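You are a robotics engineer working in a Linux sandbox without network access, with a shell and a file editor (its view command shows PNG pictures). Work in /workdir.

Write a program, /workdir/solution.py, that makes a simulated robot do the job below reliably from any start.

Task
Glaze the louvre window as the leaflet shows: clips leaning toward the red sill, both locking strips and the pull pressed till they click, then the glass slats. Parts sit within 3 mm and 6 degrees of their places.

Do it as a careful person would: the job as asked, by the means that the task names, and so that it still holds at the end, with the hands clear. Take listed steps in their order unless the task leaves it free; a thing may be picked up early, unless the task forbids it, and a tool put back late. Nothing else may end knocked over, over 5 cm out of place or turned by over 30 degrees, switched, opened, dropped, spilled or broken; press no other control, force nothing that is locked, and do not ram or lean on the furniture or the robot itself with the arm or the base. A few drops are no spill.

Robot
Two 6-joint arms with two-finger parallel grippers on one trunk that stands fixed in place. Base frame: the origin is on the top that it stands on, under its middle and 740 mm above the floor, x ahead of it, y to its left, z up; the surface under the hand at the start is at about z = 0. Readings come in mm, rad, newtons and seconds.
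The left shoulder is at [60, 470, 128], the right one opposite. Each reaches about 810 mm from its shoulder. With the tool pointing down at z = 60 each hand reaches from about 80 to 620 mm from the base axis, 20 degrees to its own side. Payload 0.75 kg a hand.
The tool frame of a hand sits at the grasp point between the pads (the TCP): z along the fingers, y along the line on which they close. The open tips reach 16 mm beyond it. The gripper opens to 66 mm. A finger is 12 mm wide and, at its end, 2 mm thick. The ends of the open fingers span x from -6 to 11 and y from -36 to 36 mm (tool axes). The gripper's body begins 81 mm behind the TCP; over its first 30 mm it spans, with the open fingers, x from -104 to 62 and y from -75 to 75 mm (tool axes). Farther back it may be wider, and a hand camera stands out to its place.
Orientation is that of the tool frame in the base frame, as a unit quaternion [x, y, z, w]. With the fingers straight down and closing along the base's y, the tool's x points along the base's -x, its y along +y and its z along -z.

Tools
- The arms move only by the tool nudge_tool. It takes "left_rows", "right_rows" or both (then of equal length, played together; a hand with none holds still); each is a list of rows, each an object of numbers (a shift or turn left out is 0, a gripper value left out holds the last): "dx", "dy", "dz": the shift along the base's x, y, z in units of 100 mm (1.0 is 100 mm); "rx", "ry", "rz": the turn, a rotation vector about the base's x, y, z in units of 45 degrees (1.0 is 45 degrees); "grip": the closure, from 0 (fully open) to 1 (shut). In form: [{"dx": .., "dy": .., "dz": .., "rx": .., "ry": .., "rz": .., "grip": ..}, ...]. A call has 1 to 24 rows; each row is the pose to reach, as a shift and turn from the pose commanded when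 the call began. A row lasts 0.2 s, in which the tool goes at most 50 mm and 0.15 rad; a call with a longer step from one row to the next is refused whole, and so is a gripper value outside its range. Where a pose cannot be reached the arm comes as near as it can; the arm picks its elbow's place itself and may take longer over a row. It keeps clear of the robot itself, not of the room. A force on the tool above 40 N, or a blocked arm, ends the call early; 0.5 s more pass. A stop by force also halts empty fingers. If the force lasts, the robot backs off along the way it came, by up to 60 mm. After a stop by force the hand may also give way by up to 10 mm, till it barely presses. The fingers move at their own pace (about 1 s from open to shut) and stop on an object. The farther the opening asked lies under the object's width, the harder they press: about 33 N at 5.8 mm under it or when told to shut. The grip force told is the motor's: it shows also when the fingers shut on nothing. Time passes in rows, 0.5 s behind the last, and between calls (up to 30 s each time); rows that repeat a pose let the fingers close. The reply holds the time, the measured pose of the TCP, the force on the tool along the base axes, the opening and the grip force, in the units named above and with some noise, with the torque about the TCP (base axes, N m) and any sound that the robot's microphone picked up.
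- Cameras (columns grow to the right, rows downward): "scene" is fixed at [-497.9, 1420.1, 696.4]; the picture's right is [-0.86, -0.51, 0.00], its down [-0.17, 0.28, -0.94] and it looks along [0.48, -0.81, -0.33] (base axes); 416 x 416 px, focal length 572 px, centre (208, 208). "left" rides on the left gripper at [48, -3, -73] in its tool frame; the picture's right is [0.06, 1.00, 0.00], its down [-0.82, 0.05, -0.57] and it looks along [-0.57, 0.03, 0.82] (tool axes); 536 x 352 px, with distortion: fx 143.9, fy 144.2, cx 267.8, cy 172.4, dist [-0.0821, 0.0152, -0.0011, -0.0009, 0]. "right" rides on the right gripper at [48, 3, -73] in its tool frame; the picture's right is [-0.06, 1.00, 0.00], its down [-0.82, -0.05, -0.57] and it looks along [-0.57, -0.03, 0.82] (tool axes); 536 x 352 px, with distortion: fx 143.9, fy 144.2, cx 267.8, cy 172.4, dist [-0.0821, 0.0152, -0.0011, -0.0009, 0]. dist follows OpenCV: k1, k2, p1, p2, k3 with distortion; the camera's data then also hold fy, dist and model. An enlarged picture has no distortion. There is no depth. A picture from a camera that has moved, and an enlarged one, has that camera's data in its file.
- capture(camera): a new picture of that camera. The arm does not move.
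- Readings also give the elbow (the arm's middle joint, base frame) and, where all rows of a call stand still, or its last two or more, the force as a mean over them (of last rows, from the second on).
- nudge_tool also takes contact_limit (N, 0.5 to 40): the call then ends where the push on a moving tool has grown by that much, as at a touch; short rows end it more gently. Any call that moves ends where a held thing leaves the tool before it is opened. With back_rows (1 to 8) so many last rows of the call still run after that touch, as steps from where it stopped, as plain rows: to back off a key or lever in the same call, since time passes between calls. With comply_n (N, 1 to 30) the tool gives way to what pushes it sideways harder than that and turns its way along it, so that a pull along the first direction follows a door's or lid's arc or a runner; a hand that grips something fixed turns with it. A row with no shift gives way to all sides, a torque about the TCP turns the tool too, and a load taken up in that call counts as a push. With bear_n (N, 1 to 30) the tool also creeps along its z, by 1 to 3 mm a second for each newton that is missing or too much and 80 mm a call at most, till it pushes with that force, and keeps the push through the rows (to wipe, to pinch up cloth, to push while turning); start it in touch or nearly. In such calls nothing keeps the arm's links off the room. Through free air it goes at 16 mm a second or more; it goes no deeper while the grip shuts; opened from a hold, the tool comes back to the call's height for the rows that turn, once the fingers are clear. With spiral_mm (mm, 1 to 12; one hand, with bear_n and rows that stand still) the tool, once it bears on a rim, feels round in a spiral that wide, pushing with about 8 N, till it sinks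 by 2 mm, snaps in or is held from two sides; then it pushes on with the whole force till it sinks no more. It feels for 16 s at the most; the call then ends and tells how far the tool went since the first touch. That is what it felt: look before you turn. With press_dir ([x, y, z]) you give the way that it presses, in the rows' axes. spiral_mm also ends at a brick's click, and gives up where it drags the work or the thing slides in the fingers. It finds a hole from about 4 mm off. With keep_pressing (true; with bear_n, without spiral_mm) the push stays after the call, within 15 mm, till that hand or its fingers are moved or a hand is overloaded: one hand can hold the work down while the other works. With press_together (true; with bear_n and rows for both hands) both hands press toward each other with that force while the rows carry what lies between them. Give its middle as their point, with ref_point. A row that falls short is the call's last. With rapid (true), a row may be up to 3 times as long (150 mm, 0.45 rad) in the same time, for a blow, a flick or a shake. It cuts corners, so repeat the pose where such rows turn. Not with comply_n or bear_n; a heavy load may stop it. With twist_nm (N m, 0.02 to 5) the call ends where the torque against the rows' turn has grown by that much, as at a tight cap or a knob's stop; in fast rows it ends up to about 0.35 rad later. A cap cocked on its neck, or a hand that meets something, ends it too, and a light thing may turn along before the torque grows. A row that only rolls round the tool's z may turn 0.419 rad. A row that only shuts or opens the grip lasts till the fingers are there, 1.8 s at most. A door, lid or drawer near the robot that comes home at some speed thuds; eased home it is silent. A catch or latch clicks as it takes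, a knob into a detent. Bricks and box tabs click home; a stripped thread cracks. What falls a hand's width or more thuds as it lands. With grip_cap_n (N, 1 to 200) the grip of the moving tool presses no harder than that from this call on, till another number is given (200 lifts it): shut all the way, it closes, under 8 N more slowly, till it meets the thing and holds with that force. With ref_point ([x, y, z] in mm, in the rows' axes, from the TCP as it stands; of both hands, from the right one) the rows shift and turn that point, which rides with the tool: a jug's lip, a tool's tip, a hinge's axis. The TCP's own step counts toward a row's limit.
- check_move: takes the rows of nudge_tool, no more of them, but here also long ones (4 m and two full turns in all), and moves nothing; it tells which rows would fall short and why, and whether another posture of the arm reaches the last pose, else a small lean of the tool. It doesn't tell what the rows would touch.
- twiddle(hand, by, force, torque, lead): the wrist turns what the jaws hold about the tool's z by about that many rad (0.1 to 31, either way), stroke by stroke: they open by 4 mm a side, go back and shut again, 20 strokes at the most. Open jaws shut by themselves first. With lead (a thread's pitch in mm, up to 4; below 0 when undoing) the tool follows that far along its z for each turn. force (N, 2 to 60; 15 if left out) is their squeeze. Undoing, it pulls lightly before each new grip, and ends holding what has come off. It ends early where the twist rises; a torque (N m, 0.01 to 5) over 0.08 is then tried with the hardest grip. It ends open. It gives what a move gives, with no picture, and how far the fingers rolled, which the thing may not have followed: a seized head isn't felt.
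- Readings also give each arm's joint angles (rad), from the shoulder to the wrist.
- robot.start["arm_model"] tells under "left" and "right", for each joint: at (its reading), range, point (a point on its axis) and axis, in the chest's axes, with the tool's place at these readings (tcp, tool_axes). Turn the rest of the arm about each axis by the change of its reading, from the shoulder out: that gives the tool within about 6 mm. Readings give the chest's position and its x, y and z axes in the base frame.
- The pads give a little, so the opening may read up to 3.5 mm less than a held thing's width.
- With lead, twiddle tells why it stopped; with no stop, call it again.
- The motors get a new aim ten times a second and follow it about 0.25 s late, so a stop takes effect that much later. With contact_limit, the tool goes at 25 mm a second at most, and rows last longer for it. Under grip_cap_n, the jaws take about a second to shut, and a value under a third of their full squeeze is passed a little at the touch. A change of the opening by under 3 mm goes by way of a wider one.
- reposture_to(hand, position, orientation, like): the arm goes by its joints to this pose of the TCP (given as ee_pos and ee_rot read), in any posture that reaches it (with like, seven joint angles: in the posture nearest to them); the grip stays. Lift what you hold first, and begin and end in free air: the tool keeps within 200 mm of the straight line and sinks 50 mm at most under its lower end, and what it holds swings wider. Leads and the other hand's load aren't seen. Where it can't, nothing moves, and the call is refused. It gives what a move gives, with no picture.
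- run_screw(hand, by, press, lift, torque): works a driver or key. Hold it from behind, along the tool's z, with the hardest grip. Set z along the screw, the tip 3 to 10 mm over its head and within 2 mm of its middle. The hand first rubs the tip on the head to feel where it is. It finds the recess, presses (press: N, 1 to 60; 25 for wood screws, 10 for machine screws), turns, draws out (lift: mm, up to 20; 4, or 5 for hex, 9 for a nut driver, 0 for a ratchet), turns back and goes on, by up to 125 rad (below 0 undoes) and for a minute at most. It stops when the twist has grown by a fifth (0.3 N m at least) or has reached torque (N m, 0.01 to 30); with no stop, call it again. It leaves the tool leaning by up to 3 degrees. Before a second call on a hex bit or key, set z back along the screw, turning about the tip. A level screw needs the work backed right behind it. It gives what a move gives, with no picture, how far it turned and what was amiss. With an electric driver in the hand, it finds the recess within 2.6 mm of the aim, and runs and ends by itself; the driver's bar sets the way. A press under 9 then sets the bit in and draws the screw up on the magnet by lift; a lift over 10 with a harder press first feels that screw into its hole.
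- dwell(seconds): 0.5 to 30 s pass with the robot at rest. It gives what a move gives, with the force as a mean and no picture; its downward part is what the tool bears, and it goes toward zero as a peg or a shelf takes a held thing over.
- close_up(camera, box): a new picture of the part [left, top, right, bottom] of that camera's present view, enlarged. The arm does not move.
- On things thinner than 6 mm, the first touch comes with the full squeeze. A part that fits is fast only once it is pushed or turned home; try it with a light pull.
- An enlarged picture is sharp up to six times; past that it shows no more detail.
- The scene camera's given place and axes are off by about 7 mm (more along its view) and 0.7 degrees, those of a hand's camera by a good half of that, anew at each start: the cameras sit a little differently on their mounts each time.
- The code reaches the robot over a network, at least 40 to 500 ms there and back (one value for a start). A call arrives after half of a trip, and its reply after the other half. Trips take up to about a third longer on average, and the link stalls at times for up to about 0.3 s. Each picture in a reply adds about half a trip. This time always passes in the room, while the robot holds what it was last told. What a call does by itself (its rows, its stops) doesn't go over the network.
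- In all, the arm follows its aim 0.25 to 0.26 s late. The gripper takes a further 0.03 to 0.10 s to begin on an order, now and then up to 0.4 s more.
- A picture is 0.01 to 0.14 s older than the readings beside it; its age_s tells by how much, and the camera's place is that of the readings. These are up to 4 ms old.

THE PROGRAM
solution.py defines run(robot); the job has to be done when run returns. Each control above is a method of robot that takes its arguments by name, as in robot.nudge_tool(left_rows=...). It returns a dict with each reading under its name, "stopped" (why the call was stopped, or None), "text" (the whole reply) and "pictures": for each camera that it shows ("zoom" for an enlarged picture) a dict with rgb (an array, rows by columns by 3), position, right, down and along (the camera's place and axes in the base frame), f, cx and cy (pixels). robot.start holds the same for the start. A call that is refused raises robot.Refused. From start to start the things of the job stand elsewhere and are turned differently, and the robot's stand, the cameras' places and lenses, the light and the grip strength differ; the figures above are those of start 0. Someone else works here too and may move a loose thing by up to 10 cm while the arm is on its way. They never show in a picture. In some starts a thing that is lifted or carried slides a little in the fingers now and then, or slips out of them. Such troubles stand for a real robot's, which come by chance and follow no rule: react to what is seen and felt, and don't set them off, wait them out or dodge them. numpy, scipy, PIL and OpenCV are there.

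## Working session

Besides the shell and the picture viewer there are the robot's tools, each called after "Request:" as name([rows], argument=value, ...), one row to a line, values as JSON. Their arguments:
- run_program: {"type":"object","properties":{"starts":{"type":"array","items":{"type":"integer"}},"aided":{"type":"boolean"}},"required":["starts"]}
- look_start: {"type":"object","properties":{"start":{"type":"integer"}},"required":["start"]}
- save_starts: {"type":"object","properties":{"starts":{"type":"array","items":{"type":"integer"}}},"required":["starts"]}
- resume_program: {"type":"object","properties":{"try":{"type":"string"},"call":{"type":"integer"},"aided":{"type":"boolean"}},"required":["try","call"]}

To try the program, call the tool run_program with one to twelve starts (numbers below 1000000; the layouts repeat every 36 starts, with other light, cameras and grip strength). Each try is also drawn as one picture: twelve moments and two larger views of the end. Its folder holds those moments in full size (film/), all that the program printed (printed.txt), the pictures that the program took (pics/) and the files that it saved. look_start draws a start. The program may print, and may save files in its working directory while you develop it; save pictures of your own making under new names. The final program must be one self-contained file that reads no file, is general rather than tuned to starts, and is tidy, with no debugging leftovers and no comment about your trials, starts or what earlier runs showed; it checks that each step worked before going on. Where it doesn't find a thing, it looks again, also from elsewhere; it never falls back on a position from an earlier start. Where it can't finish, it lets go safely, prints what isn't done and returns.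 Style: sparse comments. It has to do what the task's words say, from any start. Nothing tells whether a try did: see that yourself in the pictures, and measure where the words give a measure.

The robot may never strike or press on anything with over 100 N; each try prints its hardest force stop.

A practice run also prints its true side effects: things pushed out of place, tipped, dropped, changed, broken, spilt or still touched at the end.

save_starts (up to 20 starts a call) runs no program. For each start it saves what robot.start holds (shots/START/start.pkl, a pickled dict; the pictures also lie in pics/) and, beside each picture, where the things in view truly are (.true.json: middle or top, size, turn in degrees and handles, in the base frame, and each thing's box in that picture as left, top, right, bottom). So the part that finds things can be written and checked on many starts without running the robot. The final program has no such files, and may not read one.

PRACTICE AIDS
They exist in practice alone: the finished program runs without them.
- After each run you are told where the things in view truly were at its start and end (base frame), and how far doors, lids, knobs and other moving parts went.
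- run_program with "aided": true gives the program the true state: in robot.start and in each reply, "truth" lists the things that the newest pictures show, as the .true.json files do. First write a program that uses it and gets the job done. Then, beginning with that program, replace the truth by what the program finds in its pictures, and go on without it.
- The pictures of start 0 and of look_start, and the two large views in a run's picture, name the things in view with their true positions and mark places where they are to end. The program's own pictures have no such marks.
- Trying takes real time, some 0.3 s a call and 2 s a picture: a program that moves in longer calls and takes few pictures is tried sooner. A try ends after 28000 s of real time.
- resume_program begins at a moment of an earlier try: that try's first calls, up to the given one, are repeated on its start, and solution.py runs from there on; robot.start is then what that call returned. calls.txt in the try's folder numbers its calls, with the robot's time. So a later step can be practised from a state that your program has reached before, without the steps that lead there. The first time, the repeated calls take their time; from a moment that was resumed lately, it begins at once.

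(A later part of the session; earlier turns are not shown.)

```bash
cd /workdir && cat src/a_geo.py src/b_shapes.py src/c_kinds.py
```

```text
"""Glazes the louvre window: six clips, two locking strips, the pull, three slats."""
import re
from copy import copy
from functools import lru_cache
from itertools import product

import cv2
import numpy as np
from scipy.spatial import ConvexHull
from scipy.spatial.transform import Rotation

cv2.setNumThreads(1)
RNG = np.random.default_rng(0)
norm = np.linalg.norm


class Trouble(Exception):
    """A step did not work; it may be tried again."""


# ---------------------------------------------------------------- geometry (mm, rad)

def unit(v):
    v = np.asarray(v, float)
    return v / np.maximum(norm(v, axis=-1, keepdims=True), 1e-12)


def pose(R=np.eye(3), p=(0, 0, 0)):
    R, p = np.asarray(R, float), np.asarray(p, float)
    T = np.zeros(np.broadcast_shapes(R.shape[:-2], p.shape[:-1]) + (4, 4))
    T[..., :3, :3], T[..., :3, 3], T[..., 3, 3] = R, p, 1
    return T


def shift(x=0, y=0, z=0):
    return pose(p=np.stack(np.broadcast_arrays(x, y, z), -1))


def spin(axis, angle):
    T = np.tile(np.eye(4), np.shape(angle) + (1, 1))
    i, j = (axis + 1) % 3, (axis + 2) % 3
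    T[..., i, i] = T[..., j, j] = np.cos(angle)
    T[..., j, i] = np.sin(angle)
    T[..., i, j] = -T[..., j, i]
    return T


def rx(degrees):
    return spin(0, np.radians(degrees))


def ry(degrees):
    return spin(1, np.radians(degrees))


def rz(degrees):
    return spin(2, np.radians(degrees))


def inv(T):
    R = np.swapaxes(T[..., :3, :3], -1, -2)
    return pose(R, -(R @ T[..., :3, 3:])[..., 0])


def apply(T, points):
    points = np.asarray(points, float)
    offset = T[..., :3, 3] if points.ndim == 1 else T[..., None, :3, 3]
    return points @ np.swapaxes(T[..., :3, :3], -1, -2) + offset


def twist(x):
    x = np.array(x, float)
    R = Rotation.from_rotvec(x[..., 3:].reshape(-1, 3)).as_matrix()
    return pose(R.reshape(x.shape[:-1] + (3, 3)), x[..., :3])


def untwist(T):
    w = Rotation.from_matrix(T[..., :3, :3].reshape(-1, 3, 3)).as_rotvec()
    return np.concatenate([T[..., :3, 3], w.reshape(T.shape[:-2] + (3,))], -1)


def adjoint(T, cov):
    """A pose's covariance, restated in the axes that T is given in."""
    R = T[:3, :3]
    A = np.block([[R, np.cross(T[:3, 3], R.T).T], [np.zeros((3, 3)), R]])
    return A @ cov @ A.T


def angle(A, B):
    trace = (A[..., :3, :3] * B[..., :3, :3]).sum((-1, -2))
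    return np.degrees(np.arccos(np.clip((trace - 1) / 2, -1, 1)))


def axes_along(z):
    z = unit(z)
    x = unit(np.cross(np.where(abs(z[..., :1]) < .9, [1, 0, 0], [0, 1, 0]), z))
    return pose(np.stack([x, np.cross(z, x), z], -1))


def spread(mm, degrees):
    """Standard deviations of a pose: three shifts, three turns."""
    return np.r_[np.ones(3) * mm, np.ones(3) * np.radians(degrees)]


DOWN = ry(180)

# ---------------------------------------------------------------- arm kinematics

LINKS = np.array([(0, 0, 0), (0, 0, 0), (59.55, 0, 300), (0, 0, 200), (0, 0, 100), (0, 0, 0)])
AXES = (2, 1, 1, 2, 1, 2)
WRIST_TO_TCP = 199.8
LOWEST = np.array([-2.6, -1.3, .42, -2.95, .2, -2.97])
HIGHEST = np.array([2.6, 1.16, 2.95, 2.95, 2.12, 2.97])
MASSES = ((1, .79, (20, 0, 210)), (2, .32, (0, 0, 105)), (3, .41, (0, 0, 55)),
          (4, .12, (0, 0, 45)), (5, .75, (-12, 0, 110)))


def shoulder(side):
    return np.array([60., 470 * side, 128])


def chain(side, q):
    """Frames of the six joints and of the tool."""
    T, frames = pose(p=shoulder(side)), []
    for k in range(6):
        joint = spin(AXES[k], q[..., k])
        joint[..., :3, 3] = LINKS[k]
        T = T @ joint
        frames.append(T)
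    return np.stack(frames + [T @ shift(z=WRIST_TO_TCP)], -3)


def forward(side, q):
    return chain(side, q)[..., 6, :, :]


def inverse(side, T):
    w = T[..., :3, 3] - WRIST_TO_TCP * T[..., :3, 2] - shoulder(side)
    upper, lower, kink = np.hypot(59.55, 300), 300, np.arctan2(59.55, 300)
    bend = np.arccos(np.clip(((w * w).sum(-1) - upper ** 2 - lower ** 2) / (2 * upper * lower), -1, 1))
    q1 = np.arctan2(w[..., 1], w[..., 0])
    q2 = (np.arctan2(np.hypot(w[..., 0], w[..., 1]), w[..., 2]) - kink
          - np.arctan2(lower * np.sin(bend), upper + lower * np.cos(bend)))
    q3 = bend + kink
    M = np.swapaxes(spin(2, q1) @ spin(1, q2 + q3), -1, -2)[..., :3, :3] @ T[..., :3, :3]
    return np.stack([q1, q2, q3, np.arctan2(M[..., 1, 2], M[..., 0, 2]),
                     np.arccos(np.clip(M[..., 2, 2], -1, 1)), np.arctan2(M[..., 2, 1], -M[..., 2, 0])], -1)


def slack(q):
    """Least distance of a posture from the joint limits."""
    return np.minimum(q - LOWEST, HIGHEST - q).min(-1)


def jacobian(side, q):
    F = chain(side, q)
    axes = np.array([F[k, :3, AXES[k]] for k in range(6)])
    return np.c_[np.cross(axes, F[6, :3, 3] - F[:6, :3, 3]), axes].T


def gravity(side, q, load=0.):
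    """Torque (N m) of the arm's weight and its load about each joint."""
    F, torque = chain(side, q), np.zeros(q.shape)
    for link, mass, centre in MASSES + ((6, load, (0, 0, 35)),):
        at = apply(F[..., link, :, :], centre)
        for k in range(1, min(link, 5) + 1):
            arm, axis = at - F[..., k, :3, 3], F[..., k, :3, AXES[k]]
            torque[..., k] += 9.81e-3 * mass * (arm[..., 0] * axis[..., 1] - arm[..., 1] * axis[..., 0])
    return torque


# ---------------------------------------------------------------- shapes

def box(x, y, z, T=np.eye(4)):
    return apply(T, list(product(x, y, z)))


def lathe(profile, sides=20):
    """Convex body of revolution about z from (radius, height) pairs."""
    a = np.arange(sides) * 2 * np.pi / sides
    return np.concatenate([np.c_[r * np.cos(a), r * np.sin(a), np.full(sides, z)] for r, z in profile])


class Solid:
    """A union of convex pieces; with a step, also sample points along its edges."""

    def __init__(self, pieces, step=None, marks=()):
        self.pieces = [np.asarray(p, float) for p in pieces]
        hulls = [ConvexHull(p) for p in self.pieces]
        faces = [np.unique(h.equations.round(4), axis=0) for h in hulls]
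        self.planes = np.array([np.resize(f, (max(map(len, faces)), 4)) for f in faces])
        self.corners = np.concatenate(self.pieces)
        self.low, self.high = self.corners.min(0), self.corners.max(0)
        self.middle, self.radius = (self.low + self.high) / 2, norm(self.high - self.low) / 2
        if step:
            edges = [(*h.points[np.intersect1d(h.simplices[i], h.simplices[j])], *h.equations[[i, j], :3])
                     for h in hulls for i, row in enumerate(h.neighbors) for j in row
                     if i < j and h.equations[i, :3] @ h.equations[j, :3] < .999]
            samples = self.sample(edges, step)
            at, _, one, two = samples
            dot = (one * two).sum(1, keepdims=True)
            probes = (one + two, one * 1.5 - two * (.5 + dot), two * 1.5 - one * (.5 + dot))
            samples = samples[:, np.all([self.distance(at + .1 * unit(p)) > 0 for p in probes], 0)]
            self.sharp = (samples[2] * samples[3]).sum(1) < .8
            if len(marks):
                samples = np.concatenate([samples, self.sample(marks, step / 3)], 1)
                self.sharp = np.r_[self.sharp, np.ones(samples.shape[1] - len(self.sharp), bool)]
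            self.at, self.tangent, *self.normals = samples

    @staticmethod
    def sample(edges, step):
        rows = []
        for a, b, one, two in edges:
            n = max(1, round(norm(b - a) / step))
            rows += [(a + (b - a) * (k + .5) / n, unit(b - a), one, two) for k in range(n)]
        return np.swapaxes(np.array(rows, float), 0, 1)

    def heights(self, points):
        flat = self.planes.reshape(-1, 4)
        return (flat[:, :3] @ points.T + flat[:, 3:]).reshape(self.planes.shape[:2] + (len(points),))

    def distance(self, points):
        return self.heights(points).max(1).min(0)

    def hides(self, points, eye):
        """Which points are hidden from the eye."""
        ray = eye - points
        t = np.clip(((self.middle - points) * ray).sum(1) / (ray * ray).sum(1), 0, 1)
        near = norm(points + t[:, None] * ray - self.middle, axis=1) < self.radius
        a, b = self.heights(points[near]), self.heights(eye[None])
        t = a / (a - b + 1e-12)
        enter, leave = np.where(a > 0, t, 0).max(1), np.where(b > 0, t, 1).min(1)
        near[near] = ((enter < leave) & ~((a > 0) & (b > 0)).any(1)).any(0)
        return near


def joined(bodies):
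    """One solid made of several (solid, pose) pairs."""
    whole = Solid([apply(T, piece) for solid, T in bodies for piece in solid.pieces])
    whole.at = np.concatenate([apply(T, solid.at) for solid, T in bodies])
    whole.sharp = np.concatenate([solid.sharp for solid, _ in bodies])
    whole.tangent, *whole.normals = np.concatenate(
        [np.array([solid.tangent, *solid.normals]) @ T[:3, :3].T for solid, T in bodies], 1)
    return whole


def outline(points, z):
    up = np.array([0, 0, 1.])
    points = [np.array([*p, z], float) for p in points]
    return [(a, b, up, up) for a, b in zip(points, points[1:])]


FRAME_TOP = 40
SLOT_Y = (-54, 21, 96)
STRIP_X, STRIP_Y, PEG_Y = 134.4, 6, 120
PULL_HOLE = (0, -123.4)


def make_frame():
    pieces = [box((-156, 156), (-146, -134), (0, 40)), box((-120, 120), (-134, -112), (0, 40)),
              box((-120, 120), (124, 146), (0, 40))]
    circle = np.c_[np.cos(np.arange(13) * np.pi / 6), np.sin(np.arange(13) * np.pi / 6)]
    slot = np.array([(120, -3.2), (126, -3.2), (126, -7.15), (134.3, -7.15), (134.3, 7.15), (126, 7.15),
                     (126, 3.2), (120, 3.2)])
    marks = outline(4.1 * circle + PULL_HOLE, FRAME_TOP)
    for s in (-1, 1):
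        pieces.append(box((120 * s, 147.7 * s), (-134, 146), (0, 40)))
        inward = np.array([-s, 0, 0.])
        for y in SLOT_Y:
            lines = outline(slot * (s, 1) + (0, y), FRAME_TOP)
            marks += lines[:2] + lines[5:] if (s, y) == (1, SLOT_Y[1]) else lines  # one slot shows only its neck
            marks += [(*box([120 * s], [y + side], (22, 40)), inward, inward) for side in (-3.2, 3.2)]
        for y in (-PEG_Y, PEG_Y):
            marks += outline(3.2 * circle + (s * STRIP_X, STRIP_Y + y), FRAME_TOP)
    return Solid(pieces, 4, marks)


def make_clip(s):
    """Origin: foot of the channel, on the back of its web; s = 1 has the groove toward +x."""
    lean = rx(30)
    pieces = [box((0, 2.6), (-7, 7), (0, 64), lean), box((0, 15), (-7, 7), (0, 4), lean),
              box((-5.7, 1.8), (-11, -5), (-2, 18)),
              np.r_[box((-13.8, -5.7), (-14.95, -1.05), (-2.7, 18)), box((-12.6, -6.9), (-13.7, -2.3), (-4,))]]
    for side in (-1, 1):
        pieces.append(np.r_[box((0, 15), (3 * side, 7 * side), (0, 64), lean),
                            box((0, 15), (5.8 * side, 7 * side), (72,), lean)])
    return Solid([p * (s, 1, 1) for p in pieces], 1.5)


FRAME = make_frame()
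FRAME_FACE = Solid([p * (1, 1, .01) + (0, 0, .99 * FRAME_TOP) for p in FRAME.pieces[1:]], 4)
TRAY = Solid([box((-100, 100), (-65, 65), (0, 4))]
             + [box((x - 13, x + 13), (39 * s, 55 * s), (4, 24)) for x in (-70, 0, 70) for s in (-1, 1)], 4)
STRIP_RACK = Solid([box((85 * s, 95 * s), (-45, 45), (0, 14)) for s in (-1, 1)] + [box((-85, 85), (-5, 5), (0, 4))], 3)
PULL_RACK = Solid([box((-20, 20), (-20, 20), (0, 12))], 3)
SLAT_RACK = Solid([box((70 * s, 94 * s), (-87, 87), (0, 36)) for s in (-1, 1)] + [box((-70, 70), (-5, 5), (0, 4))], 4)
BOARD = Solid([box((-210, 210), (0, 4), (0, 297), shift(z=8) @ rx(-30))], 6)
LEAFLET = Solid([np.r_[BOARD.corners, box((-210, 210), (0, 194), (0,))]])


@lru_cache
def hand_solid(width):
    """What the hand hides from a camera, in the tool's frame."""
    finger = [(x, y, z) for x, z, ys in ((-2, 16.5, (-.2, 2)), (9, 16.5, (-.2, 2)), (20, -33, (4, 21)),
                                         (23, -53, (5, 24)), (-27, -53, (6, 24))) for y in ys]
    knuckle = [(x, y, z) for y in (5.5, 26)
               for x, z in ((20, -34), (28, -44), (31, -50), (31, -57), (27, -62), (-27, -62), (-27, -50))]
    carriage = [(x, y, z) for x in (-22, 22) for y, z in ((7, -60), (28, -60), (7, -82), (44, -82))]
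    pieces = [(np.array(p) + (0, width / 2, 0)) * (1, s, 1) for p in (finger, knuckle, carriage) for s in (-1, 1)]
    return Solid(pieces + [box((-32, 26), (-75, 75), (-150, -81)), box((-106, -32), (-23, 23), (-135, -90))])


def hand_balls(width):
    """Balls (x, y, z, radius) that fill the hand."""
    balls = []
    for z in (14, 9, 3, -5, -15, -28, -45, -65):
        back = 16 - z
        inner, outer = .094 * back, min(1.5 + .39 * back, 26)
        r = max(2, .6 * (outer - inner))
        for x in np.linspace(max(-1.5 - .355 * back, -26) + r, 8.4 + (.21 if z > -40 else .3) * back - r, 3):
            balls += [(x, s * (width + inner + outer) / 2, z, r) for s in (-1, 1)]
    balls += [(x, y, -99, 19) for x in (-14, 10) for y in (-58, -29, 0, 29, 58)]
    balls += [(-85, -10, -112, 26), (-85, 10, -112, 26), (-48, 0, -125, 22), (0, -24, -135, 34), (0, 24, -135, 34)]
    return np.array(balls + [(0, 0, -175, 36), (53, 0, -81, 20)])


def clearance(centres, radii, bodies):
    """Least gap between each set of balls and the table or the given (solid, pose) pairs."""
    points = centres.reshape(-1, 3)
    radii = np.broadcast_to(radii, centres.shape[:-1]).ravel()
    gaps = points[:, 2] - radii + 2
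    for solid, T in bodies:
        corners = apply(T, solid.corners)
        near = np.flatnonzero(points[:, 2] - radii < corners[:, 2].max() + 30)
        for k in (0, 1):
            at, reach = points[near, k], radii[near] + 30
            near = near[(at > corners[:, k].min() - reach) & (at < corners[:, k].max() + reach)]
        if len(near):
            gaps[near] = np.minimum(gaps[near], solid.distance(apply(inv(T), points[near])) - radii[near])
    return np.minimum(gaps.reshape(centres.shape[:-1]).min(-1), 30)


def ball_gap(a, ra, b, rb):
    squares = (a * a).sum(-1)[..., :, None] + (b * b).sum(-1)[..., None, :] - 2 * a @ np.swapaxes(b, -1, -2)
    return (np.sqrt(np.maximum(squares, 0)) - ra[:, None] - rb).min((-1, -2))


FOOT = Solid([lathe(((128, 0), (128, 90), (100, 150), (50, 185)), 12), box((-220, 0), (-70, 70), (0, 90))])
POLE = Solid([lathe(((55, 0), (55, 90)), 8), box((-150, 40), (-35, 35), (0, 900))])
FIXTURES = [(FOOT, shift(60, 470)), (FOOT, shift(60, -470)), (POLE, shift())]
BASE = Solid([lathe(((108, 0), (108, 10)), 16), lathe(((78, 10), (78, 130)), 12), box((-220, 0), (-70, 70), (0, 80))])
STANDS = [(BASE, shift(60, 470)), (BASE, shift(60, -470)), (POLE, shift())]
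SPHERE = lathe(((.5, -.87), (1, 0), (.5, .87)), 8)


# ---------------------------------------------------------------- the parts

PAD = np.array([3.45, 0, 11])


def pinches(closing, centres, width, cost=0., angles=range(0, 360, 15), depth=0):
    """Rows (pose of the part in the tool's frame, width, cost) for pinches along one axis of closing."""
    return [(shift(*PAD) @ shift(z=-depth) @ rz(flip) @ ry(a) @ inv(closing) @ shift(*-np.array(centre, float)), width, cost)
            for centre in centres for a in angles for flip in (0, 180)]


class Kind:
    """A sort of part: its shape, its symmetries, the ways to hold it, and the tips that enter first."""

    def __init__(self, name, solid, mass, grips, turns, tips, travel):
        self.name, self.solid, self.mass, self.turns = name, solid, mass, np.array(turns)
        self.tips, self.travel, self.long = np.array(tips, float), travel, len(tips) > 1
        cloud = RNG.uniform(solid.low, solid.high, (12000, 3))
        cloud = cloud[solid.distance(cloud) < 0]
        self.centre = cloud.mean(0)
        centres = [cloud[0]]
        gaps = norm(cloud - cloud[0], axis=1)
        while gaps.max() > 7 and len(centres) < 45:
            centres.append(cloud[gaps.argmax()])
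            gaps = np.minimum(gaps, norm(cloud - centres[-1], axis=1))
        self.balls = np.c_[centres, np.full(len(centres), gaps.max() * .6)]

        def clear(grip, width, _):
            balls = hand_balls(width + 8)
            return (solid.distance(apply(inv(grip), balls[:, :3])) - balls[:, 3]).min() > 1

        self.grips, self.widths, self.costs = map(np.array, zip(*[grip for grip in grips if clear(*grip)]))
        self.views = unit(RNG.normal(size=(300, 3)))
        self.patches, self.areas = [], []
        for axes in axes_along(self.views):
            cells = np.round(cloud @ axes[:3, :2] / (solid.radius / 20)) @ [1, 1000]
            filled = np.sort(np.unique(cells, return_index=True)[1])
            self.patches.append(cloud[np.resize(RNG.permutation(filled), 130)])
            self.areas.append(len(filled))
        self.patches, self.areas = np.float32(self.patches), np.array(self.areas) / np.mean(self.areas)

    def apart(self, A, B):
        """How far (mm) the part's corners lie apart in two poses, symmetries aside."""
        corners = box(*zip(self.solid.low, self.solid.high))
        return norm(apply(A @ self.turns, corners) - apply(B, corners), axis=-1).max(-1).min()

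    def doubt(self, mm, degrees):
        return spread(mm, degrees) * (1, 1, 1, 1, 1, 1 if len(self.turns) < 9 else 1e-3)


def clip_kind(colour, s):
    along = [apply(rx(30), (7.5 * s, 0, height)) for height in (14, 26, 38, 48, 58)]
    grips = (pinches(rx(30) @ rz(90), along[2:4], 15, angles=range(0, 360, 10))
             + pinches(rx(30) @ rz(90), [along[1], along[4]], 15, .5) + pinches(rx(30), along, 14, .8))
    return Kind(colour + ' clip', make_clip(s), .01, grips, [np.eye(4)], [(-8 * s, -8, -4)], 22)


def strip_kind():
    pegs = [lathe(((2, -8), (3, -6), (3, 1)), 12) + (0, y, 0) for y in (-PEG_Y, PEG_Y)]
    grips = (pinches(rz(90), [(0, y, 6) for y in (0, 30, 36)], 21, depth=-2)
             + pinches(rx(90), [(0, y, 6) for y in (0, 24)], 12, .5, (75, 90, 105, 255, 270, 285), 3))
    return Kind('strip', Solid([box((-10.2, 10.2), (-137.7, 137.7), (.3, 11.7))] + pegs, 2.5), .1, grips,
                rz([0, 180]), [(0, y, -8) for y in (-PEG_Y, PEG_Y)], 8)


def pull_kind():
    profile = (((2.4, -9), (3.9, -7), (3.9, 1)), ((9, 0), (9, 3), (6, 6)), ((6, 6), (13, 13), (13, 22), (9, 26)))
    grips = (pinches(np.eye(4), [(0, 0, 17.5)], 26, angles=range(0, 181, 15))
             + pinches(np.eye(4), [(0, 0, -4)], 7.8, 1.5, range(0, 46, 15)))
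    return Kind('pull', Solid([lathe(part, 32) for part in profile], 1.5), .06, grips,
                rz(np.arange(0, 360, 15)), [(0, 0, -9)], 9)


def slat_kind():
    grips = pinches(np.eye(4), [(0, 0, 27)], 5, angles=range(135, 226, 15))
    return Kind('slat', Solid([box((-116, 116), (-2.5, 2.5), (-45, 45))], 3), .26, grips,
                [np.eye(4), rx(180), ry(180), rz(180)], [(x, 0, -45) for x in (-116, 116)], 68)


WHITE, BLACK = clip_kind('white', 1), clip_kind('black', -1)
STRIP, PULL, SLAT = strip_kind(), pull_kind(), slat_kind()

# Where each part ends, in the frame's axes, in the leaflet's order.
PLACES = ([(kind, shift(119.7 * s, y + 8, 22)) for kind, s in ((WHITE, -1), (BLACK, 1)) for y in SLOT_Y]
          + [(STRIP, shift(STRIP_X * s, STRIP_Y, FRAME_TOP)) for s in (-1, 1)]
          + [(PULL, shift(*PULL_HOLE, FRAME_TOP))]
          + [(SLAT, shift(0, y + 8, 22) @ rx(30) @ shift(z=49)) for y in SLOT_Y[::-1]])
```

```bash
cd /workdir && cat src/d_vision.py src/dz_find.py
```

```text
# ---------------------------------------------------------------- pictures

def ramp(value, zero, one):
    return np.clip((value - zero) / (one - zero), 0, 1)


# Colour classes, from lightness, blueness and greenness as logarithms relative to the table.
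TINTS = {
    'top': lambda light, blue, green: ramp(blue, .35, .48) * ramp(green, .05, .02) * ramp(light, -.35, -.1),
    'red': lambda light, blue, green: ramp(green, -.1, -.2),
    'grey': lambda light, blue, green: ramp(blue, .12, .36) * ramp(green, .09, .05),
    'white': lambda light, blue, green: ramp(blue, .12, .32) * ramp(green, .09, .05) * ramp(light, -.25, .15),
    'paper': lambda light, blue, green: ramp(blue, .12, .3) * ramp(light, 1, .7),
    'wood': lambda light, blue, green: ramp(abs(blue), .14, .08),
    'pull': lambda light, blue, green: ramp(green - .3 * blue, .13, .22) * ramp(blue, 0, -.15),
    'slat': lambda light, blue, green: ramp(blue, .15, .3) * ramp(light + 10 * green, .5, .9),
    'strip': lambda light, blue, green: ramp(blue - 2 * green, 0, .16) * ramp(blue, .34, .22) * ramp(green, -.14, -.08),
    'tan': lambda light, blue, green: ramp(3 * green - blue, .06, .18) * ramp(blue, -.5, -.35) * ramp(light, -.4, .1),
    'dark': lambda light, blue, green: ramp(light, .6, -1.2),
}


def lookup(image, uv, outside=0):
    flat = uv.reshape(-1, 2).astype(np.float32)
    grid = np.resize(flat, (len(flat) // 1000 + 1, 1000, 2))
    found = cv2.remap(image, grid, None, cv2.INTER_LINEAR, borderValue=(outside,) * 4)
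    return found.reshape((-1,) + image.shape[2:])[:len(flat)].reshape(uv.shape[:-1] + image.shape[2:])


class Shot:
    """An enlarged picture of a hand's camera, with the joint values at that moment."""

    def __init__(self, arm, picture, q):
        self.arm, self.q, self.width = arm, q, arm.width
        self.rgb, self.f = picture['rgb'], float(picture['f'])
        self.centre = np.array([picture['cx'], picture['cy']]) - .5
        self.size = np.array(self.rgb.shape[1::-1])
        self.other = arm.other.q, arm.other.width
        self.cache = {}
        self.place()

    def place(self):
        self.camera = self.arm.tool(self.q) @ self.arm.mount
        self.cache.clear()

    def pixels(self, seen):
        return np.clip(self.centre + self.f * seen[..., :2] / np.maximum(seen[..., 2:], 1e-3), -2e4, 2e4)

    def project(self, points):
        return self.pixels(apply(inv(self.camera), points))

    def rays(self, uv):
        uv = (np.asarray(uv, float) - self.centre) / self.f
        return unit(np.concatenate([uv, np.ones_like(uv[..., :1])], -1)) @ self.camera[:3, :3].T

    def on_plane(self, uv, z):
        rays = self.rays(uv)
        return self.camera[:3, 3] + rays * (z - self.camera[2, 3]) / np.minimum(rays[..., 2:], -1e-3)

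    def silhouette(self, bodies, grow=0):
        mask = np.zeros(self.size[::-1], np.uint8)
        for solid, T in bodies:
            T = inv(self.camera) @ T
            for piece in solid.pieces:
                seen = apply(T, piece)
                front, back = seen[seen[:, 2] > 10], seen[seen[:, 2] <= 10]
                if len(front):
                    cuts = front + (back[:, None] - front) * ((front[:, 2] - 10) / (front[:, 2] - back[:, None, 2]))[..., None]
                    uv = self.pixels(np.r_[front, cuts.reshape(-1, 3)])
                    cv2.fillConvexPoly(mask, cv2.convexHull(np.int32(uv * 8)), 1, shift=3)
        return cv2.dilate(mask, np.ones((2 * grow + 1,) * 2, np.uint8)) > 0

    def free(self):
        """1 where the camera's own hand is not in the way."""
        if 'free' not in self.cache:
            hand = hand_solid(round(self.width)), self.camera @ inv(self.arm.mount)
            self.cache['free'] = np.float32(~self.silhouette([hand], 2))
        return self.cache['free']

    def other_hand(self):
        return hand_solid(round(self.other[1])), self.arm.other.tool(self.other[0])

    def robot(self):
        """Where the arms, their feet and the camera's pole show."""
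        if 'robot' not in self.cache:
            mask = np.uint8(self.silhouette([self.other_hand()] + STANDS, 2))
            for arm, q, last in ((self.arm, self.q, 9), (self.arm.other, self.other[0], None)):
                centres, radii = arm.balls(q)
                for centre, radius in zip(apply(inv(self.camera), centres[:last]), radii):
                    if centre[2] > radius:
                        uv = self.pixels(centre + radius * SPHERE)
                        cv2.fillConvexPoly(mask, cv2.convexHull(np.int32(uv)), 1)
            self.cache['robot'] = mask > 0
        return self.cache['robot']

    def smooth(self):
        if 'smooth' not in self.cache:
            self.cache['smooth'] = cv2.GaussianBlur(np.float32(self.rgb), (0, 0), .8)
        return self.cache['smooth']

    def tint(self, name):
        if name not in self.cache:
            r, g, b = cv2.split(np.log(self.smooth() + 3) - np.float32(np.log(self.arm.table + 3)))
            self.cache[name] = np.uint8(255 * TINTS[name](g, b - r, g - (r + b) / 2))
        return self.cache[name] / np.float32(255)


def table_colour(shots):
    pixels = np.concatenate([shot.smooth()[:200:3, ::3].reshape(-1, 3) for shot in shots]) + 3
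    tone = np.log(pixels)
    chroma = np.c_[tone[:, 0] - tone[:, 2], 3 * tone[:, 1] - 1.5 * (tone[:, 0] + tone[:, 2])]
    keep = (abs(chroma[:, 0] - .42) < .22) & (abs(pixels[:, 1] - 95) < 60)
    for reach in (.15, .1, .07):
        middle = np.median(chroma[keep], 0)
        keep = (norm(chroma - middle, axis=1) < reach) & (abs(pixels[:, 1] - 95) < 60)
    red, green = middle[0] / 2, middle[1] / 3
    return np.median(pixels[keep, 1]) * np.exp([red - green, 0, -red - green]) - 3


# ---------------------------------------------------------------- fitting shapes to edges

def edge_samples(solid, T, shot, camera, bodies, outer):
    """Edge points of the solid that the shot shows, their pixels and the edge normals there."""
    eye = apply(inv(T), camera[:3, 3])
    facing = [((eye - solid.at) * n).sum(1) > 0 for n in solid.normals]
    rim = facing[0] != facing[1]
    k = np.flatnonzero(rim if outer else rim | (facing[0] & solid.sharp))
    view = inv(camera) @ T
    seen = apply(view, solid.at[k])
    uv, outward = shot.pixels(seen), unit(solid.normals[0] + solid.normals[1])[k]
    along = unit(shot.pixels(apply(view, solid.at[k] + .1 * solid.tangent[k])) - uv)
    normal = along[:, ::-1] * (1, -1)
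    normal *= np.where(((shot.pixels(apply(view, solid.at[k] + .1 * outward)) - uv) * normal).sum(1) < 0, -1, 1)[:, None]
    keep = np.flatnonzero((lookup(shot.free(), uv) > .99) & (seen[:, 2] > 15))
    keep = keep[~solid.hides(solid.at[k[keep]] + .25 * outward[keep], eye)]
    cell = np.c_[uv[keep] // 4, np.arctan2(*normal[keep].T) // 1.6 + 4] @ [1e4, 10, 1]
    keep = keep[np.unique(cell, return_index=True)[1]]
    if outer:
        beyond = solid.at[k[keep]] + 1.5 * outward[keep]
        keep = keep[~solid.hides(beyond + 400 * unit(beyond - eye), eye)]
    for other, at in bodies + [shot.other_hand()]:
        keep = keep[~other.hides(apply(inv(at) @ T, solid.at[k[keep]] + .3 * outward[keep]), apply(inv(at), camera[:3, 3]))]
    return seen[keep], uv[keep], normal[keep]


def edge_peaks(shot, uv, normal, span, tint):
    """Offsets along each normal of the strongest edges, and their strengths."""
    step = max(.5, span / 20)
    offsets = np.arange(-span - 3 * step, span + 3.1 * step, step)
    line = uv[:, None] + offsets[:, None] * normal[:, None]
    side = (normal[:, ::-1] * (1, -1))[:, None] * max(1.3, step)
    image = shot.tint(tint) if tint else shot.smooth()
    profile = (lookup(image, line - side) + lookup(image, line) + lookup(image, line + side)) / 3
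    drop = profile[:, :-4] + profile[:, 1:-3] - profile[:, 3:-1] - profile[:, 4:]
    if tint:
        strength = drop / 1.2
    else:
        strength = norm(drop, axis=2) / (profile[:, 2:-2].mean(2) + 30) * 1.4
    free = lookup(shot.free(), line) > .99
    a, b, c = strength[:, :-2], strength[:, 1:-1], strength[:, 2:]
    peak = np.where((b >= a) & (b > c) & free[:, :-6] & free[:, 6:], b, 0).clip(0)
    place = offsets[3:-3] + step * .5 * (a - c) / np.minimum(a - 2 * b + c, -1e-6)
    best = np.argsort(-peak, 1)[:, :4]
    peak = np.take_along_axis(peak, best, 1)
    return np.where(peak > 0, np.take_along_axis(place, best, 1), 0), peak ** 2 / (peak ** 2 + .3 ** 2)


def fit(solid, T, shots, prior, pivot=None, loose=None, tint=None, bodies=(), starts=40):
    """Fit a solid's pose to the edges in the shots.

    prior holds the deviations (or the covariance) of the pose in the axes of pivot; loose those of
    the cameras. Returns the pose, the share of its edges that were found, and its covariance.
    """
    pivot = T @ shift(*solid.middle) if pivot is None else pivot
    n = 6 + (0 if loose is None else 6 * len(shots))
    cov = np.diag(np.resize(np.ones(6) if loose is None else loose, n) ** 2)
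    cov[:6, :6] = np.diag(prior ** 2) if prior.ndim == 1 else prior
    stiff, root, x, scale = np.linalg.inv(cov), np.linalg.cholesky(cov), np.zeros(n), 1.
    coarse, fine = bool(tint), 0
    while fine < 2:
        moved = pivot @ twist(x[:6])
        rows = []
        for i, shot in enumerate(shots):
            camera = shot.camera if loose is None else shot.camera @ twist(x[6 + 6 * i:][:6])
            seen, uv, normal = edge_samples(solid, moved @ inv(pivot) @ T, shot, camera, list(bodies), coarse)
            slope = np.c_[normal, -(normal * seen[:, :2]).sum(1) / seen[:, 2]] * shot.f / seen[:, 2:]
            view = inv(moved) @ camera
            J, local = np.zeros((len(uv), n)), slope @ view[:3, :3].T
            J[:, :6] = np.c_[slope @ (camera[:3, :3].T @ pivot[:3, :3]), np.cross(apply(view, seen), local)]
            if loose is not None:
                J[:, 6 + 6 * i:12 + 6 * i] = -np.c_[slope, np.cross(seen, slope)]
            rows.append((shot, uv, normal, J))
        J = np.concatenate([row[3] for row in rows])
        if len(J) < 12:
            return T, 0., cov[:6, :6]
        reach = 2.5 * scale * np.percentile(norm(J @ root, axis=1), 80)
        span = float(np.clip(reach, 3, 60))
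        peaks = [edge_peaks(shot, uv, normal, span, tint if coarse else None) for shot, uv, normal, _ in rows if len(uv)]
        place, strength = (np.concatenate(p).astype(np.float32) for p in zip(*peaks))
        k = slice(None, None, 1 + len(J) // 300 if span > 3 else 1)
        J, place, strength = J[k], place[k], strength[k]
        steps = RNG.normal(size=(starts if span > 3 else 1, n)) @ root.T * scale * span / max(reach, 3)
        steps[0] = 0
        products = (J[:, :, None] * J[:, None]).reshape(len(J), -1)
        for sigma in np.geomspace(span / 3.5, max(.55, span / 14), 7):
            miss = place - np.float32(steps @ J.T)[..., None]
            vote = strength * np.exp(np.maximum(miss * miss * np.float32(-.5 / sigma ** 2), -30))
            total = vote.sum(2)
            weight = .3 / (total + .3) / sigma ** 2
            info = ((total * weight) @ products).reshape(-1, n, n) + stiff
            score = .3 * np.log(total + .3).sum(1) - .5 * ((x + steps) @ stiff * (x + steps)).sum(1)
            pull = ((vote * miss).sum(2) * weight) @ J - (x + steps) @ stiff
            steps = steps + np.linalg.solve(info, pull[..., None])[..., 0]
        best = score.argmax()
        x = x + steps[best]
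        fine += span == 3 and not coarse
        scale *= .35
        coarse = coarse and span > 16
    miss = place - (J @ steps[best])[:, None]
    quality = ((abs(miss) < 1) & (strength > .12)).any(1).mean()
    return pivot @ twist(x[:6]) @ inv(pivot) @ T, quality, np.linalg.inv((info[best] - stiff) / 4 + stiff)[:6, :6]


# ---------------------------------------------------------------- maps of the table

class Chart:
    """A level grid over the table, filled from shots wherever no known body is in the way."""

    def __init__(self, shots, cell, bodies=(), robot=True):
        self.shots, self.cell, self.levels = shots, cell, {}
        self.xy = np.stack(np.meshgrid(np.arange(-60., 780, cell), np.arange(-700., 660, cell)), -1)
        self.masks = [np.uint8(shot.free() * ~shot.silhouette(bodies, 2) * ~(shot.robot() & robot)) for shot in shots]

    def of(self, tint, z):
        """A colour class at this height; steep views count most."""
        if z not in self.levels:
            points = np.float32(np.dstack([self.xy, np.full(self.xy.shape[:2], z)]))
            self.levels = {z: []}
            for shot, mask in zip(self.shots, self.masks):
                uv = np.float32(shot.project(points.reshape(-1, 3)).reshape(self.xy.shape))
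                steep = np.float32(unit(shot.camera[:3, 3] - points)[..., 2])
                self.levels[z].append((uv, lookup(mask, uv) * steep ** 4 * (steep > .42)))
        total = sum(lookup(shot.tint(tint), uv) * weight for shot, (uv, weight) in zip(self.shots, self.levels[z]))
        return total / (sum(weight for _, weight in self.levels[z]) + 1e-3)

    def match(self, layers, reach, yaws, allowed=1):
        """Best score and pose for (image, pattern) layers; a pattern is a function of x and y."""
        n = int(reach / self.cell)
        x, y = np.meshgrid(*[np.arange(-n, n + 1) * self.cell] * 2)
        results = []
        for a in np.radians(yaws):
            u, v = x * np.cos(a) + y * np.sin(a), y * np.cos(a) - x * np.sin(a)
            scores = allowed * sum(cv2.filter2D(np.float32(image), -1, np.float32(pattern(u, v)),
                                                borderType=cv2.BORDER_CONSTANT) for image, pattern in layers)
            results.append((scores.max(), shift(*self.xy.reshape(-1, 2)[scores.argmax()]) @ spin(2, a)))
        return max(results, key=lambda result: result[0])

    def spot(self, image, solid, allowed, ring=12):
        """Best score and pose for the solid's plan, filled in the image and with nothing round it."""
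        def pattern(x, y):
            gap = np.min([np.maximum(abs(x - (a + A) / 2) - (A - a) / 2, abs(y - (b + B) / 2) - (B - b) / 2)
                          for (a, b, _), (A, B, _) in ((piece.min(0), piece.max(0)) for piece in solid.pieces)], 0)
            return share(gap < 0) - share(abs(gap - 3 - ring / 2) < ring / 2)

        return self.match([(image, pattern)], solid.radius + ring + 6, np.arange(0, 180, 400 / solid.radius), allowed)

    def within(self, reach, point):
        return norm(self.xy - point[:2], axis=2) < reach

    def table(self, margin):
        """1 within the table's outline, less a margin."""
        wood = cv2.morphologyEx(np.uint8(self.of('wood', 0) > .5), cv2.MORPH_OPEN, np.ones((7, 7), np.uint8))
        inside = np.zeros_like(wood)
        if wood.any():
            cv2.fillConvexPoly(inside, cv2.convexHull(cv2.findNonZero(wood)), 1)
        return cv2.erode(inside, np.ones((2 * int(margin / self.cell) + 1,) * 2, np.uint8))


def share(mask):
    return mask / max(mask.sum(), 1)


def spot_frame(shots, yaws=np.arange(0, 360, 6)):
    """Score and rough pose of the frame, from its grey top and its red sill."""
    def top(x, y):
        edge = np.maximum(abs(x) - 134, abs(y - 6) - 129)
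        return share(abs(edge) < 13) - .5 * share(abs(edge - 38) < 10) - .5 * share(abs(edge + 45) < 20)

    def sill(x, y):
        return .8 * share((abs(x) < 150) & (abs(y + 142) < 10))

    chart = Chart(shots, 6)
    return chart.match([(cv2.GaussianBlur(chart.of(tint, FRAME_TOP), (0, 0), 1), pattern)
                        for tint, pattern in (('top', top), ('red', sill))], 250, yaws)


def find_mount(arm, shots):
    """Where the camera truly sits, from the outline of the open fingers."""
    tip = [(x, y, 16) for x in (-1.5, 8.4) for y in (0, .8)]
    cuts = [[(x, y, z) for x in (-1.5 - .351 * (16 - z), 8.4 + .212 * (16 - z))
             for y in (.094 * (16 - z), .8 + .402 * (16 - z))] for z in (-18, -40)]
    pieces = [(np.array(p) + (0, shots[0].width / 2, 0)) * (1, s, 1) for p in (tip + cuts[0], cuts[0] + cuts[1])
              for s in (-1, 1)]
    fingers = Solid(pieces, 1.5)
    near = fingers.at[:, 2] > -17
    fingers.at, fingers.tangent, fingers.sharp = fingers.at[near], fingers.tangent[near], np.zeros(near.sum(), bool)
    fingers.normals = [n[near] for n in fingers.normals]
    mean = copy(shots[0])
    mean.rgb = np.exp(np.mean([np.log(shot.rgb + 20.) for shot in shots], 0)) - 20
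    mean.camera = shift(z=-2000) @ arm.given_mount
    mean.cache = {'free': np.ones(mean.size[::-1], np.float32)}
    T, quality, _ = fit(fingers, shift(z=-2000), [mean], spread((5, 4, 6), .15), mean.camera, tint='dark', starts=200)
    return inv(T) @ mean.camera, quality


# ---------------------------------------------------------------- finding things

GOOD_FIT = .62
LOW_THINGS = (TRAY, STRIP_RACK, PULL_RACK, SLAT_RACK)


def tall(bodies):
    return [body for body in bodies if body[0] not in LOW_THINGS]


def best_shots(shots, solid, T, bodies, count):
    """The shots that show most of a solid from nearest by."""
    points, scores = apply(T, solid.at[::1 + len(solid.at) // 60]), []
    for shot in shots:
        eye, seen = shot.camera[:3, 3], lookup(shot.free(), shot.project(points))
        for other, at in tall(bodies) + STANDS + [shot.other_hand()]:
            seen *= ~other.hides(apply(inv(at), points), apply(inv(at), eye))
        scores.append(seen.mean() ** 2 * unit(eye - points.mean(0))[2] / norm(eye - points.mean(0)))
    return [shots[k] for k in np.argsort(scores)[::-1][:count] if scores[k] >= .2 * max(scores)]


def spot_leaflet(shots, bodies):
    def band(z):
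        def pattern(x, y):
            y = y - .577 * (z - 8)
            inside = (abs(x) < 200) & (abs(y - 25) < 20)
            return (share(inside) - .5 * share((abs(abs(x) - 240) < 20) & (abs(y - 25) < 20))
                    - (z < 20) * share((abs(x) < 200) & (abs(y + 20) < 15)))
        return chart.of('paper', z), pattern

    chart = Chart(shots, 6, bodies)
    score, T = chart.match([band(8), band(120)], 290, np.arange(0, 360, 3))
    views = best_shots(shots, BOARD, T, bodies, 5)
    return score, fit(BOARD, T, views, spread((8, 8, .1), (.1, .1, 2)), T, spread(1.5, .3), 'paper', bodies)[0]


def spot_holder(solid, shots, bodies):
    """Score and pose of the tray or of a rack."""
    chart = Chart(shots, 3, bodies)
    allowed = chart.table(20) * ~np.any([chart.within(other.radius * .8, T[:, 3]) for other, T in bodies
                                         if other in LOW_THINGS + (FRAME,)], 0)
    score, T = chart.spot(chart.of('tan', 4 if solid is TRAY else solid.high[2]), solid, allowed)
    doubt = spread((3, 3, .1), (.1, .1, 250 / solid.radius))
    return score, fit(solid, T, best_shots(shots, solid, T, bodies, 3), doubt, T, spread(1.5, .3), bodies=bodies)[0]


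def spot_part(kind, shots, bodies, near):
    """Score and rough pose of the likeliest part of this kind that the bodies do not account for."""
    chart = Chart(shots, 3, tall(bodies), kind is not SLAT)
    allowed = chart.table(12 + kind.solid.radius / 4)
    if near is not None:
        allowed = allowed * chart.within(220, near)
    if kind is SLAT:
        score, T = chart.spot(np.min([chart.of('slat', z) for z in (45, 68, 90)], 0), kind.solid, allowed, 24)
        return score, T @ shift(z=51)
    if kind is STRIP:
        score, T = chart.spot(chart.of('strip', 21), kind.solid, allowed)
        return score, T @ shift(z=9)
    image = chart.of('pull' if kind is PULL else 'grey', 14) * allowed
    if kind is not PULL:
        pale = cv2.GaussianBlur(chart.of('white', 14), (0, 0), 4) / (cv2.GaussianBlur(image, (0, 0), 4) + 1e-3)
        image = image * ((pale > .3) == (kind is WHITE))
    scores = cv2.GaussianBlur(np.float32(image), (0, 0), kind.solid.radius / 3 / chart.cell)
    return scores.max(), shift(*chart.xy.reshape(-1, 2)[scores.argmax()], 13) @ shift(*-kind.centre)


def cover_search(kind, shots, centre, bodies):
    """Some poses near a centre in which the part's silhouette covers its colour, each with its score."""
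    maps = []
    for shot in shots:
        image = 2 * shot.tint('pull' if kind is PULL else 'grey') - 1
        others = shot.silhouette(tall(bodies), 1) | shot.robot()
        maps.append(np.where(others, np.minimum(image, 0) / 2, image) * shot.free())
    middle = shift(*kind.centre)

    def cover(T, blur):
        total = 0
        for shot, image in zip(shots, maps):
            view = np.float32(inv(shot.camera) @ T)
            k = (unit(apply(inv(view @ middle), np.zeros(3))) @ kind.views.T).argmax(-1)
            sigma = blur * shot.f / max(np.median(view[..., 2, 3]), 50)
            found = lookup(cv2.GaussianBlur(image, (0, 0), sigma), shot.pixels(apply(view, kind.patches[k])))
            total = total + found.mean(-1) * kind.areas[k]
        return total / len(shots)

    turns = Rotation.from_quat(RNG.normal(size=(4000, 4))).as_matrix()
    T = pose(turns, centre + RNG.normal(size=(4000, 3)) * 4) @ inv(middle)
    T = T[np.argsort(-cover(T, 3))[:60]]
    for scale in np.geomspace(1, .15, 12):
        steps = RNG.normal(size=(len(T), 16, 6)) * spread(4, 9) * scale * RNG.random((len(T), 16, 1))
        steps[:, 0] = 0
        tries = T[:, None] @ middle @ twist(steps) @ inv(middle)
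        scores = cover(tries, .5 + 2 * scale)
        T, scores = tries[np.arange(len(T)), scores.argmax(1)], scores.max(1)
    chosen = []
    for k in np.argsort(-scores):
        if len(chosen) < 5 and scores[k] > scores.max() - .25 and all(kind.apart(T[k], other) > 9 for other, _ in chosen):
            chosen.append((T[k], scores[k]))
    return chosen


def seek(kind, shots, rough, bodies):
    """Pose of a part that lies about here, in whatever way, and the share of its edges that were found."""
    doubt = kind.doubt(2, 4)
    if kind is SLAT:
        guesses, doubt = [(rough, 0)], spread((6, 3, 2), (1.5, .7, 2))
    elif kind is STRIP:
        level = shift(*rough[:2, 3]) @ spin(2, np.arctan2(-rough[0, 1], rough[1, 1]))
        guesses = [(level @ shift(z=z) @ ry(roll) @ shift(z=-6), bonus)
                   for z, roll, bonus in ((20, 0, .04), (14, 0, .04), (6, 180, 0), (10, 90, -.06), (10, -90, -.06))]
        doubt = spread((2.5, 6, 2), (2, 1.5, 1.5))
    else:
        guesses = cover_search(kind, shots, apply(rough, kind.centre), bodies)
    results = []
    for guess, bonus in guesses:
        T, quality, _ = fit(kind.solid, guess, shots, doubt, loose=spread(1.2, .25), bodies=bodies)
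        sunk = max(0, -apply(T, kind.solid.corners)[:, 2].min() - 3)
        results.append((quality + bonus / 2 - .02 * sunk, T, quality))
    return max(results, key=lambda result: result[0])[1:]


def find_part(kind, shots, bodies, near=None):
    """Pose of one more part of this kind, or None."""
    best, tried = (.45, None), []
    for _ in range(3):
        score, rough = spot_part(kind, shots, bodies + tried, near)
        if score < .15:
            break
        T, quality = seek(kind, best_shots(shots, kind.solid, rough, bodies, 3), rough, bodies)
        LOG('   find', kind.name, '%.2f %.2f' % (score, quality), apply(T, kind.solid.middle).round())
        best = max(best, (quality, T), key=lambda found: found[0])
        if quality > GOOD_FIT:
            break
        tried.append((Solid([box(*zip(kind.solid.low - 8, kind.solid.high + 8))]), rough))
    return best[1]
```

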